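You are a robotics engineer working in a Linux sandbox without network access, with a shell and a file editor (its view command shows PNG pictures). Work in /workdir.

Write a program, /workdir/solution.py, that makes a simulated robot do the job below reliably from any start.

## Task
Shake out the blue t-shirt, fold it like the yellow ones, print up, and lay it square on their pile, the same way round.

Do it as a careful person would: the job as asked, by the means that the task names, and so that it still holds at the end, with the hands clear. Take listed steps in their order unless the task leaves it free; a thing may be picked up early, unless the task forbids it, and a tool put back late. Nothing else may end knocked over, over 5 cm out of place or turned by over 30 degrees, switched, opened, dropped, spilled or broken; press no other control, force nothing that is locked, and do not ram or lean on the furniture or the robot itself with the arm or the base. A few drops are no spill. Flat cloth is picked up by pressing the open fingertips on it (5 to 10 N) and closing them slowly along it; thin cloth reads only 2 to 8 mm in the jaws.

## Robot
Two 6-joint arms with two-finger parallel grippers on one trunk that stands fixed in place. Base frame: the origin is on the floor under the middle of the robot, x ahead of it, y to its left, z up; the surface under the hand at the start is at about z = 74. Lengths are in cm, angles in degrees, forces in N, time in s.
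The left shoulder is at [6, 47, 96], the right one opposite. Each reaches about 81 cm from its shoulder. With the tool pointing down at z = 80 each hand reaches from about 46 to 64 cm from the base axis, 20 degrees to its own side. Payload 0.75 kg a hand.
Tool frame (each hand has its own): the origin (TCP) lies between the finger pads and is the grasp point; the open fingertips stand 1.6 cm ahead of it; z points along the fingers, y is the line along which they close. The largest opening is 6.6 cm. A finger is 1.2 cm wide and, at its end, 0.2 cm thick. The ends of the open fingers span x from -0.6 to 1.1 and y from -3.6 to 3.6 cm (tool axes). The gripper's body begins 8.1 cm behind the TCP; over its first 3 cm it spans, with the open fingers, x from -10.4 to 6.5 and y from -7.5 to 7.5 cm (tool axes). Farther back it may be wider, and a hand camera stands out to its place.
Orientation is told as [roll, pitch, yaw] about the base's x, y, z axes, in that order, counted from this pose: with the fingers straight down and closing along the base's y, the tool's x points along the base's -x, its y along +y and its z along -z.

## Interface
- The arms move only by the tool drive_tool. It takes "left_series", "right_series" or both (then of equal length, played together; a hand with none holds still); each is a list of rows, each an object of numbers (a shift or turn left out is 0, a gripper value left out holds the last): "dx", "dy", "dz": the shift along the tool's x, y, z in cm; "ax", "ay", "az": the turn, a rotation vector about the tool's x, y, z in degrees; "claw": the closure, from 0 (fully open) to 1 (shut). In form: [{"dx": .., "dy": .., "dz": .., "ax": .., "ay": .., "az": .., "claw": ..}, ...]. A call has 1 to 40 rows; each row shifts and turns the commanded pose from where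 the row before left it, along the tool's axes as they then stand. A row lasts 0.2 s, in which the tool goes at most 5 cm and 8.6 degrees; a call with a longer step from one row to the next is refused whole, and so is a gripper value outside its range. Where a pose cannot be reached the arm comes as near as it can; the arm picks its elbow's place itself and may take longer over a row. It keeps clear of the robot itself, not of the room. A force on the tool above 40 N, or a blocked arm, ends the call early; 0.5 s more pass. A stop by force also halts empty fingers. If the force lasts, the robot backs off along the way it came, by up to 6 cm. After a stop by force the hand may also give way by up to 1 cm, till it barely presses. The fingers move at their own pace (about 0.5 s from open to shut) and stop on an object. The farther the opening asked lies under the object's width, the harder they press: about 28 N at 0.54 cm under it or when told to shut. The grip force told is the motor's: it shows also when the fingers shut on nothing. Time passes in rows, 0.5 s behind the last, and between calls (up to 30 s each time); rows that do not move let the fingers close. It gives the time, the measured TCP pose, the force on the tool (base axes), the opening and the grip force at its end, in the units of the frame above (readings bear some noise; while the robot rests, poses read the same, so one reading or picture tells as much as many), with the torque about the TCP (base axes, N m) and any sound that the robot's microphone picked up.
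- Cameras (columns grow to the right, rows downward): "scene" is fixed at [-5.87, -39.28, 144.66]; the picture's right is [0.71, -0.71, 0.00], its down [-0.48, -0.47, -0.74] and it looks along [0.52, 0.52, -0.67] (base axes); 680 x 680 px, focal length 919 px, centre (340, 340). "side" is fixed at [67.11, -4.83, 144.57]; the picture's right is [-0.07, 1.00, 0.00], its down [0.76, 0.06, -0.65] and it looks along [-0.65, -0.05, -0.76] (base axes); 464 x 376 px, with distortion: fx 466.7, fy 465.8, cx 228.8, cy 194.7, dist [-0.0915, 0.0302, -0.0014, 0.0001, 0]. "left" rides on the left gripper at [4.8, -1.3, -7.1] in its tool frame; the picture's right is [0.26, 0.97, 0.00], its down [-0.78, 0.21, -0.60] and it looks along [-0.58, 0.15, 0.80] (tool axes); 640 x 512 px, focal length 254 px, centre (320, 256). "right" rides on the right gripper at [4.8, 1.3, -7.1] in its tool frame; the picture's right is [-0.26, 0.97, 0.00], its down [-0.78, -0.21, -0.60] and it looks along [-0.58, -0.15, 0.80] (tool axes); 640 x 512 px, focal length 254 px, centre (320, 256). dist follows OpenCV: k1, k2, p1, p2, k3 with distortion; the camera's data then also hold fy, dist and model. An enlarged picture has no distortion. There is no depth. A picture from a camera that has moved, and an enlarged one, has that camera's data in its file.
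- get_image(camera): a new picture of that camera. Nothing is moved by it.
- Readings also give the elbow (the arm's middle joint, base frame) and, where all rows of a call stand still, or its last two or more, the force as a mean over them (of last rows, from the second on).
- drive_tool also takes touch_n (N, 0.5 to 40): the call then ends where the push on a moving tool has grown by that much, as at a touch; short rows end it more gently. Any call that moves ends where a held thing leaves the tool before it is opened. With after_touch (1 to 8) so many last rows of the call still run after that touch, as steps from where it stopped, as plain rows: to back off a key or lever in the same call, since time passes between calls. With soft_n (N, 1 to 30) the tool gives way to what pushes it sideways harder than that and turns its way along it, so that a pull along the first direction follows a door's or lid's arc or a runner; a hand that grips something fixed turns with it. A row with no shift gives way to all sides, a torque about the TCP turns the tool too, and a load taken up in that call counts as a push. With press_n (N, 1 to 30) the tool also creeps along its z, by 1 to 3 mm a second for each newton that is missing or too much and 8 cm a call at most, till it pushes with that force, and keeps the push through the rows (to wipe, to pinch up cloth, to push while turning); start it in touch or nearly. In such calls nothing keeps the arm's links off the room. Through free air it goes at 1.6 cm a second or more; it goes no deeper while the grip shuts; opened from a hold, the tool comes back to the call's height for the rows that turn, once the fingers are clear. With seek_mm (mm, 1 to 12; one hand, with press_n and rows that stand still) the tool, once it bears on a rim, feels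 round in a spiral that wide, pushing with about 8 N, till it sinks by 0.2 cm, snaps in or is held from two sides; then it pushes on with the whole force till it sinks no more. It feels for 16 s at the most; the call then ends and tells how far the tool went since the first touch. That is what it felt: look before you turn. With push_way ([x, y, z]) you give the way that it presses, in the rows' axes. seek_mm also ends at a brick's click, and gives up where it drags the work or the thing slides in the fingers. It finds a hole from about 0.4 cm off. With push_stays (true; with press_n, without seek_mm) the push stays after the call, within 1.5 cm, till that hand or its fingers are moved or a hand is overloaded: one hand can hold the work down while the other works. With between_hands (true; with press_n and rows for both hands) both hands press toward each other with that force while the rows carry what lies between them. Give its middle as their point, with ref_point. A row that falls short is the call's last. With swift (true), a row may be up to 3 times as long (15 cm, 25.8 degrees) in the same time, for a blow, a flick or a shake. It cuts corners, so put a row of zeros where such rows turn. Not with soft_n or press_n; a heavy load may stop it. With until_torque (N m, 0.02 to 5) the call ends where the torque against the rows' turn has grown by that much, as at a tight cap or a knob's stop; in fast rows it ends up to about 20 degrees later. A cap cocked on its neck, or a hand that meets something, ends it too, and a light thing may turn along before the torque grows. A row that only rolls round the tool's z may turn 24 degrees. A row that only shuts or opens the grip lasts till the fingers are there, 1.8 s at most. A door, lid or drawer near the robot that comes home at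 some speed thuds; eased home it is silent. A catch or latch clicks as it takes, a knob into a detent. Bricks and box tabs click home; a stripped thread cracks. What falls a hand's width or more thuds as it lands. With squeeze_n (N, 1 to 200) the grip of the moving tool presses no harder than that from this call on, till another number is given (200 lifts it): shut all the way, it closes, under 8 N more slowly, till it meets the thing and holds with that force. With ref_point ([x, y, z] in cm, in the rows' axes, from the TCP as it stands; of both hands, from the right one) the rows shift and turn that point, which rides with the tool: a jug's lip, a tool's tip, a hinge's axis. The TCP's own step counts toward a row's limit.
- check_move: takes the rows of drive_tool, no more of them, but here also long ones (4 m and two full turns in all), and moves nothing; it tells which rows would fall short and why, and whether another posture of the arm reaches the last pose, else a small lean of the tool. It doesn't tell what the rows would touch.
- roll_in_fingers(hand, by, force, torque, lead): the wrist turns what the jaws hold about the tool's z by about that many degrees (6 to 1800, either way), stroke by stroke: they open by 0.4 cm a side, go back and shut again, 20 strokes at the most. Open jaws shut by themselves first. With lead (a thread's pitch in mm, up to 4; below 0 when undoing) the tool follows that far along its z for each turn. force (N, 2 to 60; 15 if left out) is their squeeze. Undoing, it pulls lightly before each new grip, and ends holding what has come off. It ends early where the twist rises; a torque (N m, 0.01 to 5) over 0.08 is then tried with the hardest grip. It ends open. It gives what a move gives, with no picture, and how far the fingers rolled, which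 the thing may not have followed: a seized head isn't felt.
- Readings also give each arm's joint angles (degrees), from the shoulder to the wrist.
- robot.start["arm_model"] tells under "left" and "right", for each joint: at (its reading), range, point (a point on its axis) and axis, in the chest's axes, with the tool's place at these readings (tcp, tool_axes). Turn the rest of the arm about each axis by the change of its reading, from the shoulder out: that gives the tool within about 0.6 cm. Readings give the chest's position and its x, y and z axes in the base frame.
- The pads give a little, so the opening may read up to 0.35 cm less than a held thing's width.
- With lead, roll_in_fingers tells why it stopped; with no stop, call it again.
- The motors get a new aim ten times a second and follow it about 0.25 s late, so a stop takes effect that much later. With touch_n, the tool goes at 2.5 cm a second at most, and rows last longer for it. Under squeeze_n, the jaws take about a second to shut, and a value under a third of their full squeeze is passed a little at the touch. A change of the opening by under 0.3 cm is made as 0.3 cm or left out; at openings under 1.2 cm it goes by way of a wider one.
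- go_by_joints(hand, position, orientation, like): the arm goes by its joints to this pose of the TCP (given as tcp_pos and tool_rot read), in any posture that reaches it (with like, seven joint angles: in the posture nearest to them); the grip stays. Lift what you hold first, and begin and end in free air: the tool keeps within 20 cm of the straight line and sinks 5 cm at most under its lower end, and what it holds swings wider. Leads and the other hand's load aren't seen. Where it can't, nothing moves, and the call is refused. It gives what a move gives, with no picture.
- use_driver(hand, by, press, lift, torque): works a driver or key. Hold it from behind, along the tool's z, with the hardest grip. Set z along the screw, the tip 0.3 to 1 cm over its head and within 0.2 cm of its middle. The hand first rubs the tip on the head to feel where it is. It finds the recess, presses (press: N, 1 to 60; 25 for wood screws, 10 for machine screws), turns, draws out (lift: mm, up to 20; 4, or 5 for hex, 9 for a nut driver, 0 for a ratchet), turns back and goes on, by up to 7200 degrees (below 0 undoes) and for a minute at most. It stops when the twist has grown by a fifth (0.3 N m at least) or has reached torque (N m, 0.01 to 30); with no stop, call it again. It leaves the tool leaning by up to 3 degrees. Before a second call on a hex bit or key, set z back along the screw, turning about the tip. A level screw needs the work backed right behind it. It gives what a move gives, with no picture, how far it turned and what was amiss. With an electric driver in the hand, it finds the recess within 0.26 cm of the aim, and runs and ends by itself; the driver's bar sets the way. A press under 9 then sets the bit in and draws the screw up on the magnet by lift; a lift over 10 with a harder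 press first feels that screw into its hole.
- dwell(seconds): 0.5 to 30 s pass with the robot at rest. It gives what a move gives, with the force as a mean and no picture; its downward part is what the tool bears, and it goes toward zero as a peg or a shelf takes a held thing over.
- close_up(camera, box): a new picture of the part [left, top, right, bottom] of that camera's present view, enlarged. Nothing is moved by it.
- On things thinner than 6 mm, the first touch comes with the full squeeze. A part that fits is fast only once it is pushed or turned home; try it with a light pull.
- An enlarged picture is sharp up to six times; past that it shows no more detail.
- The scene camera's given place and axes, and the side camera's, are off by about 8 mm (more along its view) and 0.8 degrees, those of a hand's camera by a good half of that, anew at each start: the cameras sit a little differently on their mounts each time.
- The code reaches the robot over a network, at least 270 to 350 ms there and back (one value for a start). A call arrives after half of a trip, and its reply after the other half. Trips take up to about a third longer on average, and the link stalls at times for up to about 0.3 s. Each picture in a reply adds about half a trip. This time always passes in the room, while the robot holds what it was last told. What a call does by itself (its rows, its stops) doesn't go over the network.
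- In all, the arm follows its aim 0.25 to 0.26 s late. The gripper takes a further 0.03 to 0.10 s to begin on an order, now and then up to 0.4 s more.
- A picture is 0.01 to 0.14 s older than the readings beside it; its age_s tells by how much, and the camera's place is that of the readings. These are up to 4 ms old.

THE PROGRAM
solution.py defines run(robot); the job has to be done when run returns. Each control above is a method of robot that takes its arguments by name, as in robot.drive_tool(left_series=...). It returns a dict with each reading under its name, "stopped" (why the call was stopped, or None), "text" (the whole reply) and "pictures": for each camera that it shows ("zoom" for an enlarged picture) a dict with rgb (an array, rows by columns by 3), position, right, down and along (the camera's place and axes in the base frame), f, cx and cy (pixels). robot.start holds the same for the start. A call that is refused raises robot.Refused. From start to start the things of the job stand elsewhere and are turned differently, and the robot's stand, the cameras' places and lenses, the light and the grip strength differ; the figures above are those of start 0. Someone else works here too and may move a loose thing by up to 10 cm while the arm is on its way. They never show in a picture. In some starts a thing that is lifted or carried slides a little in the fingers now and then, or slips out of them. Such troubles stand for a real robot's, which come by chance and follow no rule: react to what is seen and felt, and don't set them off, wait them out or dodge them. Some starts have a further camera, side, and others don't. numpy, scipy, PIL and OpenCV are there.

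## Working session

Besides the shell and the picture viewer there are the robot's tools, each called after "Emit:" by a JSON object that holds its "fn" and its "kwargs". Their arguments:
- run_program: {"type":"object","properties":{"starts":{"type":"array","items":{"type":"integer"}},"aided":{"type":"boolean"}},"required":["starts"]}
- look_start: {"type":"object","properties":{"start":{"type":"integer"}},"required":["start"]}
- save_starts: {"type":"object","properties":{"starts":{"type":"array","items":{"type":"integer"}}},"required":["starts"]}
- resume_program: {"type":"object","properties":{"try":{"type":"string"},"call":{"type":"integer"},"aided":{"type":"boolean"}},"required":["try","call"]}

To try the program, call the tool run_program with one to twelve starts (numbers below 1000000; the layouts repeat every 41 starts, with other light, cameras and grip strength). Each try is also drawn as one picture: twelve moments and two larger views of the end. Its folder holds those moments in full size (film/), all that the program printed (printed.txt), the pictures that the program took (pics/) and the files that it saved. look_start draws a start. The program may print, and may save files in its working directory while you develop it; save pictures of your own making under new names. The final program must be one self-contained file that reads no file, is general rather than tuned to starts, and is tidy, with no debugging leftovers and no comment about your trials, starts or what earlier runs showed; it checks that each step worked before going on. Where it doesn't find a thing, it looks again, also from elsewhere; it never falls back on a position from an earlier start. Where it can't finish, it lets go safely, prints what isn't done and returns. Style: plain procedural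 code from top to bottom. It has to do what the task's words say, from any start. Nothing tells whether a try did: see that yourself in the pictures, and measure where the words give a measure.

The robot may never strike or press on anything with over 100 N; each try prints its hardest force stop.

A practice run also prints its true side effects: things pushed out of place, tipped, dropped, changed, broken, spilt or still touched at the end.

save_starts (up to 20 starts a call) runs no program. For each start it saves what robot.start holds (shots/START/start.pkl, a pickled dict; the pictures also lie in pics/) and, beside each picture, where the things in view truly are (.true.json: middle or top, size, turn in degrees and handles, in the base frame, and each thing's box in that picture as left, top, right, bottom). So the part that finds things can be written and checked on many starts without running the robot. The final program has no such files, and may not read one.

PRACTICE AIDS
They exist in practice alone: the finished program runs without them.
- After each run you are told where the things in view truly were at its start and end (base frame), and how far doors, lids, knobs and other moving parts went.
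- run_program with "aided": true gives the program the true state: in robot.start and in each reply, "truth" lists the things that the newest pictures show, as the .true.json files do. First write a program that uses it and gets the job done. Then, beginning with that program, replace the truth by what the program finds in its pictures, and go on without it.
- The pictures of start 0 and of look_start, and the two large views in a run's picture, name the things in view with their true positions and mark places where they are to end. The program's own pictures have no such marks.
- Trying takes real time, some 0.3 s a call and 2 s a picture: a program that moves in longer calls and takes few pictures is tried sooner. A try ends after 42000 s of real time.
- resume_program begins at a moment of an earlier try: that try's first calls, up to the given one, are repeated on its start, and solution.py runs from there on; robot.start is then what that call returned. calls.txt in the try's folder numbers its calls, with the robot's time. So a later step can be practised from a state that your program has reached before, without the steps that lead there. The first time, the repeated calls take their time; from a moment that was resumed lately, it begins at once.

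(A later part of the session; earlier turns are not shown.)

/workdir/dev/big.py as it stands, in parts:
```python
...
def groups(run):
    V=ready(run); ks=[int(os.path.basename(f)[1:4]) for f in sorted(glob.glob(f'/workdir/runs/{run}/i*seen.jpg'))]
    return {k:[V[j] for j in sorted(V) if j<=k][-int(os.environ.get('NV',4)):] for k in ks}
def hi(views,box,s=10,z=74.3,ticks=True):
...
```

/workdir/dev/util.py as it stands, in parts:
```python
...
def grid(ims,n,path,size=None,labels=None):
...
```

Emit:
{"fn": "run_program", "kwargs": {"starts": [0,13,18,22,2,4,36,10,11,17,25,27]}}

```text
start 0: the program ran to its end; ended at 225 s after 115 calls; force stops 0; side effects: guest pile was pushed out of place; picture: runs/010_start0/film.png
truly, at the start (base frame, cm): blue t-shirt middle [36.7, -9.7, 77.2], its own corners (two of the hem, then the upper outer ends) [[29.1, -7.5, 74.1], [36.2, -9.2, 74.1], [38.1, -20.7, 74.1], [34.0, -0.6, 74.1]], the middle of its top edge [43.9, -14.6, 74.5], 21% lying open; checked napkin middle [40.2, -43.4, 76.5], its own corners [[38.0, -43.2, 75.2], [38.1, -31.9, 74.4], [40.0, -54.7, 77.2], [36.7, -49.5, 74.0]], 19% lying open; folded yellow t-shirt middle [45.3, 36.2, 77.1], turned -76.0 degrees; folded yellow t-shirt middle [46.6, 36.3, 75.0], turned -79.0 degrees
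truly, at the end (base frame, cm): blue t-shirt middle [40.2, 1.3, 75.4], its own corners (two of the hem, then the upper outer ends) [[44.8, 14.4, 74.2], [42.2, -8.8, 75.5], [45.1, -3.6, 74.8], [46.0, 9.7, 74.7]], the middle of its top edge [52.4, -1.0, 74.2], 37% lying open; folded yellow t-shirt middle [41.9, 24.5, 77.1], turned -94.0 degrees; folded yellow t-shirt middle [43.9, 24.3, 75.0], turned -98.0 degrees

start 13: the program ran to its end; ended at 214 s after 112 calls; force stops 1, the hardest at 40 N; side effects: none; picture: runs/010_start13/film.png
truly, at the start (base frame, cm): blue t-shirt middle [37.8, -5.6, 77.2], its own corners (two of the hem, then the upper outer ends) [[30.0, -3.7, 74.1], [37.2, -5.0, 74.1], [39.6, -16.5, 74.1], [34.7, 3.4, 74.1]], the middle of its top edge [45.1, -10.2, 74.5], 20% lying open; checked napkin middle [40.2, -43.4, 76.5], its own corners [[38.0, -43.2, 75.2], [38.1, -31.9, 74.4], [40.0, -54.7, 77.2], [36.7, -49.5, 74.0]], 19% lying open; folded yellow t-shirt middle [45.6, 32.0, 77.1], turned -86.0 degrees; folded yellow t-shirt middle [46.9, 31.5, 75.0], turned -89.0 degrees
truly, at the end (base frame, cm): blue t-shirt middle [48.3, -1.9, 74.8], its own corners (two of the hem, then the upper outer ends) [[29.7, 5.2, 74.2], [32.7, -15.3, 76.1], [58.3, -12.2, 74.1], [61.3, 6.0, 74.1]], the middle of its top edge [67.5, -1.6, 74.2], 56% lying open; folded yellow t-shirt middle [44.3, 28.9, 77.1], turned -92.0 degrees; folded yellow t-shirt middle [45.5, 28.6, 75.0], turned -95.0 degrees
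stop: stopped in row 2 (left hand): the force on the tool passed i

start 18: the program ran to its end; ended at 133 s after 73 calls; force stops 0; side effects: none; picture: runs/010_start18/film.png
truly, at the start (base frame, cm): blue t-shirt middle [38.3, -9.4, 77.2], its own corners (two of the hem, then the upper outer ends) [[30.3, -9.3, 74.1], [37.6, -9.0, 74.1], [42.5, -19.6, 74.1], [33.3, -1.3, 74.1]], the middle of its top edge [46.5, -12.2, 74.5], 21% lying open; checked napkin middle [40.2, -43.4, 76.5], its own corners [[38.0, -43.2, 75.2], [38.1, -31.9, 74.4], [40.0, -54.7, 77.2], [36.7, -49.5, 74.0]], 19% lying open
truly, at the end (base frame, cm): blue t-shirt middle [47.3, -2.0, 74.4], its own corners (two of the hem, then the upper outer ends) [[30.5, 13.1, 76.2], [29.4, -14.8, 76.2], [56.2, -26.4, 75.2], [58.2, 18.5, 74.9]], the middle of its top edge [66.8, -3.3, 74.2], 89% lying open
stop: stopped in row 3 (right hand): the held thing left the tool;

start 22: the program ran to its end; ended at 190 s after 105 calls; force stops 1, the hardest at 40 N; side effects: none; picture: runs/010_start22/film.png
truly, at the start (base frame, cm): blue t-shirt middle [41.0, -4.7, 77.2], its own corners (two of the hem, then the upper outer ends) [[33.2, -6.3, 74.1], [40.2, -4.5, 74.1], [47.3, -13.8, 74.1], [34.4, 2.1, 74.1]], the middle of its top edge [49.6, -5.7, 74.5], 21% lying open; folded yellow t-shirt middle [45.4, 32.9, 77.1], turned -92.0 degrees; folded yellow t-shirt middle [46.4, 31.8, 75.0], turned -95.0 degrees; checked napkin middle [40.2, -43.4, 76.5], its own corners [[38.0, -43.2, 75.2], [38.1, -31.9, 74.4], [40.0, -54.7, 77.2], [36.7, -49.5, 74.0]], 19% lying open
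truly, at the end (base frame, cm): blue t-shirt middle [48.5, -1.0, 74.8], its own corners (two of the hem, then the upper outer ends) [[32.1, 13.5, 76.0], [34.6, -13.6, 75.8], [59.1, -9.6, 74.2], [60.2, 6.7, 74.1]], the middle of its top edge [67.0, -3.0, 74.2], 55% lying open; folded yellow t-shirt middle [45.4, 32.9, 77.1], turned -92.0 degrees
stop: stopped in row 2 (right hand): the force on the tool passed

start 2: the program ran to its end; ended at 241 s after 123 calls; force stops 0; side effects: guest pile was pushed out of place; picture: runs/010_start2/film.png
truly, at the start (base frame, cm): blue t-shirt middle [32.6, -12.5, 77.2], its own corners (two of the hem, then the upper outer ends) [[24.7, -13.2, 74.1], [31.9, -12.1, 74.1], [37.9, -22.1, 74.1], [26.8, -5.0, 74.1]], the middle of its top edge [41.0, -14.4, 74.5], 20% lying open; folded yellow t-shirt middle [40.9, 21.7, 77.1], turned -80.0 degrees; folded yellow t-shirt middle [42.2, 21.8, 75.0], turned -83.0 degrees; checked napkin middle [35.2, -48.4, 76.5], its own corners [[33.0, -48.2, 75.2], [33.1, -36.9, 74.4], [35.0, -59.7, 77.2], [31.7, -54.5, 74.0]], 19% lying open
truly, at the end (base frame, cm): blue t-shirt middle [41.2, 0.3, 75.3], its own corners (two of the hem, then the upper outer ends) [[46.8, 14.4, 75.1], [42.4, -10.0, 74.1], [45.8, -10.5, 74.1], [44.7, 8.4, 74.9]], the middle of its top edge [53.2, 1.1, 74.2], 40% lying open; folded yellow t-shirt middle [39.5, 27.6, 77.1], turned -94.0 degrees; folded yellow t-shirt middle [40.5, 27.4, 75.0], turned -93.0 degrees

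start 4: the program ran to its end; ended at 230 s after 117 calls; force stops 1, the hardest at 40 N; side effects: none; picture: runs/010_start4/film.png
truly, at the start (base frame, cm): blue t-shirt middle [32.5, -3.9, 77.2], its own corners (two of the hem, then the upper outer ends) [[24.6, -3.2, 74.1], [31.9, -3.5, 74.1], [36.0, -14.4, 74.1], [28.2, 4.5, 74.1]], the middle of its top edge [40.5, -7.4, 74.5], 21% lying open; checked napkin middle [35.2, -43.4, 76.5], its own corners [[33.0, -43.2, 75.2], [33.1, -31.9, 74.4], [35.0, -54.7, 77.2], [31.7, -49.5, 74.0]], 19% lying open; folded yellow t-shirt middle [41.5, 29.5, 77.1], turned -115.0 degrees; folded yellow t-shirt middle [42.0, 28.9, 75.0], turned -117.0 degrees
truly, at the end (base frame, cm): blue t-shirt middle [48.2, -0.9, 74.9], its own corners (two of the hem, then the upper outer ends) [[32.2, 11.7, 76.5], [28.6, -9.1, 74.2], [60.5, -8.7, 74.1], [57.6, 4.9, 74.1]], the middle of its top edge [67.3, -0.9, 74.2], 53% lying open; folded yellow t-shirt middle [40.3, 32.8, 77.1], turned -105.0 degrees
stop: stopped in row 2 (right hand): the force on the tool passed

start 36: the program ran to its end; ended at 237 s after 121 calls; force stops 0; side effects: guest pile was pushed out of place; picture: runs/010_start36/film.png
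truly, at the start (base frame, cm): blue t-shirt middle [37.4, -8.3, 77.2], its own corners (two of the hem, then the upper outer ends) [[29.8, -5.9, 74.1], [36.9, -7.8, 74.1], [38.5, -19.3, 74.1], [35.0, 0.8, 74.1]], the middle of its top edge [44.4, -13.4, 74.5], 20% lying open; folded yellow t-shirt middle [45.8, 24.7, 77.1], turned -55.0 degrees; folded yellow t-shirt middle [46.9, 24.3, 75.0], turned -58.0 degrees; checked napkin middle [40.2, -43.4, 76.5], its own corners [[38.0, -43.2, 75.2], [38.1, -31.9, 74.4], [40.0, -54.7, 77.2], [36.7, -49.5, 74.0]], 19% lying open
truly, at the end (base frame, cm): blue t-shirt middle [39.8, 0.5, 75.3], its own corners (two of the hem, then the upper outer ends) [[46.8, 13.5, 74.9], [42.0, -12.5, 75.7], [43.0, -3.0, 74.6], [45.6, 8.6, 74.6]], the middle of its top edge [52.1, -0.4, 74.2], 38% lying open; folded yellow t-shirt middle [39.7, 24.5, 77.1], turned -88.0 degrees; folded yellow t-shirt middle [41.2, 24.9, 75.0], turned -92.0 degrees

start 10: the program ran to its end; ended at 251 s after 124 calls; force stops 0; side effects: none; picture: runs/010_start10/film.png
truly, at the start (base frame, cm): blue t-shirt middle [32.0, -12.2, 77.2], its own corners (two of the hem, then the upper outer ends) [[24.8, -15.5, 74.1], [31.3, -12.1, 74.1], [40.2, -19.6, 74.1], [24.1, -7.1, 74.1]], the middle of its top edge [40.7, -11.3, 74.5], 20% lying open; folded yellow t-shirt middle [40.7, 26.5, 77.1], turned -100.0 degrees; folded yellow t-shirt middle [41.6, 25.1, 75.0], turned -102.0 degrees; checked napkin middle [35.2, -48.4, 76.5], its own corners [[33.0, -48.2, 75.2], [33.1, -36.9, 74.4], [35.0, -59.7, 77.2], [31.7, -54.5, 74.0]], 19% lying open
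truly, at the end (base frame, cm): blue t-shirt middle [40.9, 3.9, 75.4], its own corners (two of the hem, then the upper outer ends) [[48.3, 10.7, 75.1], [58.1, 0.7, 74.2], [38.6, -7.1, 75.0], [45.9, 5.9, 74.9]], the middle of its top edge [31.4, 5.6, 74.7], 43% lying open; folded yellow t-shirt middle [39.3, 26.6, 77.1], turned -94.0 degrees; folded yellow t-shirt middle [40.5, 26.3, 75.0], turned -94.0 degrees

start 11: the program ran to its end; ended at 218 s after 111 calls; force stops 0; side effects: guest pile was pushed out of place; picture: runs/010_start11/film.png
truly, at the start (base frame, cm): blue t-shirt middle [39.2, -10.8, 77.2], its own corners (two of the hem, then the upper outer ends) [[31.4, -12.3, 74.1], [38.5, -10.6, 74.1], [45.3, -20.0, 74.1], [32.8, -3.9, 74.1]], the middle of its top edge [47.8, -12.1, 74.5], 21% lying open; folded yellow t-shirt middle [45.4, 30.3, 77.1], turned -84.0 degrees; folded yellow t-shirt middle [46.7, 30.0, 75.0], turned -87.0 degrees; checked napkin middle [40.2, -43.4, 76.5], its own corners [[38.0, -43.2, 75.2], [38.1, -31.9, 74.4], [40.0, -54.7, 77.2], [36.7, -49.5, 74.0]], 19% lying open
truly, at the end (base frame, cm): blue t-shirt middle [47.1, -2.7, 74.8], its own corners (two of the hem, then the upper outer ends) [[28.0, 9.3, 75.1], [29.1, -10.9, 74.1], [55.9, -13.1, 74.1], [57.2, 5.4, 74.1]], the middle of its top edge [65.9, -3.7, 74.2], 54% lying open; folded yellow t-shirt middle [42.9, 24.1, 77.1], turned -92.0 degrees; folded yellow t-shirt middle [44.3, 24.0, 75.0], turned -95.0 degrees
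stop: stopped in row 2 (left hand): the held thing left the tool;

start 17: the program ran to its end; ended at 229 s after 117 calls; force stops 1, the hardest at 40 N; side effects: none; picture: runs/010_start17/film.png
truly, at the start (base frame, cm): blue t-shirt middle [37.8, -1.2, 77.2], its own corners (two of the hem, then the upper outer ends) [[30.2, -3.5, 74.1], [37.0, -1.0, 74.1], [44.9, -9.6, 74.1], [30.6, 4.9, 74.1]], the middle of its top edge [46.4, -1.4, 74.5], 21% lying open; folded yellow t-shirt middle [45.7, 29.7, 77.1], turned -75.0 degrees; folded yellow t-shirt middle [47.0, 29.9, 75.0], turned -78.0 degrees; checked napkin middle [40.2, -43.4, 76.5], its own corners [[38.0, -43.2, 75.2], [38.1, -31.9, 74.4], [40.0, -54.7, 77.2], [36.7, -49.5, 74.0]], 19% lying open
truly, at the end (base frame, cm): blue t-shirt middle [49.7, -3.7, 74.9], its own corners (two of the hem, then the upper outer ends) [[32.2, 5.1, 74.3], [32.0, -17.4, 75.7], [60.9, -12.6, 74.1], [61.8, 4.6, 74.1]], the middle of its top edge [68.3, -4.9, 74.2], 55% lying open; folded yellow t-shirt middle [42.5, 27.0, 77.1], turned -88.0 degrees; folded yellow t-shirt middle [44.0, 27.1, 75.0], turned -93.0 degrees
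stop: stopped in row 2 (right hand): the force on the tool passed

start 25: the program ran to its end; ended at 242 s after 118 calls; force stops 0; side effects: guest pile was pushed out of place; guest tee is still touched; picture: runs/010_start25/film.png
truly, at the start (base frame, cm): blue t-shirt middle [40.0, -10.1, 77.2], its own corners (two of the hem, then the upper outer ends) [[32.3, -8.2, 74.1], [39.4, -9.6, 74.1], [41.7, -21.0, 74.1], [37.0, -1.1, 74.1]], the middle of its top edge [47.3, -14.8, 74.5], 21% lying open; folded yellow t-shirt middle [45.8, 18.7, 77.1], turned -84.0 degrees; folded yellow t-shirt middle [47.2, 18.4, 75.0], turned -86.0 degrees; checked napkin middle [40.2, -53.4, 76.5], its own corners [[38.0, -53.2, 75.2], [38.1, -41.9, 74.4], [40.0, -64.7, 77.2], [36.7, -59.5, 74.0]], 19% lying open
truly, at the end (base frame, cm): blue t-shirt middle [40.4, 0.0, 75.2], its own corners (two of the hem, then the upper outer ends) [[42.5, 12.7, 74.1], [44.4, -11.7, 76.0], [46.5, -5.8, 74.1], [43.7, 9.4, 75.9]], the middle of its top edge [52.2, -2.6, 74.2], 37% lying open; folded yellow t-shirt middle [41.2, 27.1, 77.1], turned -93.0 degrees; folded yellow t-shirt middle [42.6, 26.9, 75.0], turned -94.0 degrees; checked napkin middle [40.2, -53.4, 76.5], its own corners [[38.0, -53.2, 75.2], [38.1, -41.9, 74.4], [40.0, -64.7, 77.2], [36.7, -59.5, 74.0]], 19% lying open
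stop: an arm fell short

start 27: the program ran to its end; ended at 232 s after 121 calls; force stops 0; side effects: none; picture: runs/010_start27/film.png
truly, at the start (base frame, cm): blue t-shirt middle [35.8, -11.8, 77.2], its own corners (two of the hem, then the upper outer ends) [[28.1, -9.8, 74.1], [35.2, -11.3, 74.1], [37.5, -22.7, 74.1], [32.9, -2.8, 74.1]], the middle of its top edge [43.1, -16.5, 74.5], 21% lying open; folded yellow t-shirt middle [40.4, 28.8, 77.1], turned -88.0 degrees; folded yellow t-shirt middle [41.5, 28.1, 75.0], turned -91.0 degrees; checked napkin middle [35.2, -48.4, 76.5], its own corners [[33.0, -48.2, 75.2], [33.1, -36.9, 74.4], [35.0, -59.7, 77.2], [31.7, -54.5, 74.0]], 19% lying open
truly, at the end (base frame, cm): blue t-shirt middle [41.2, 1.1, 75.4], its own corners (two of the hem, then the upper outer ends) [[40.4, 13.5, 74.6], [43.8, -11.5, 74.2], [45.4, -4.7, 74.7], [43.5, 17.7, 74.1]], the middle of its top edge [53.8, -0.5, 74.2], 44% lying open; folded yellow t-shirt middle [38.2, 28.1, 77.1], turned -89.0 degrees; folded yellow t-shirt middle [39.4, 28.2, 75.0], turned -92.0 degrees
```

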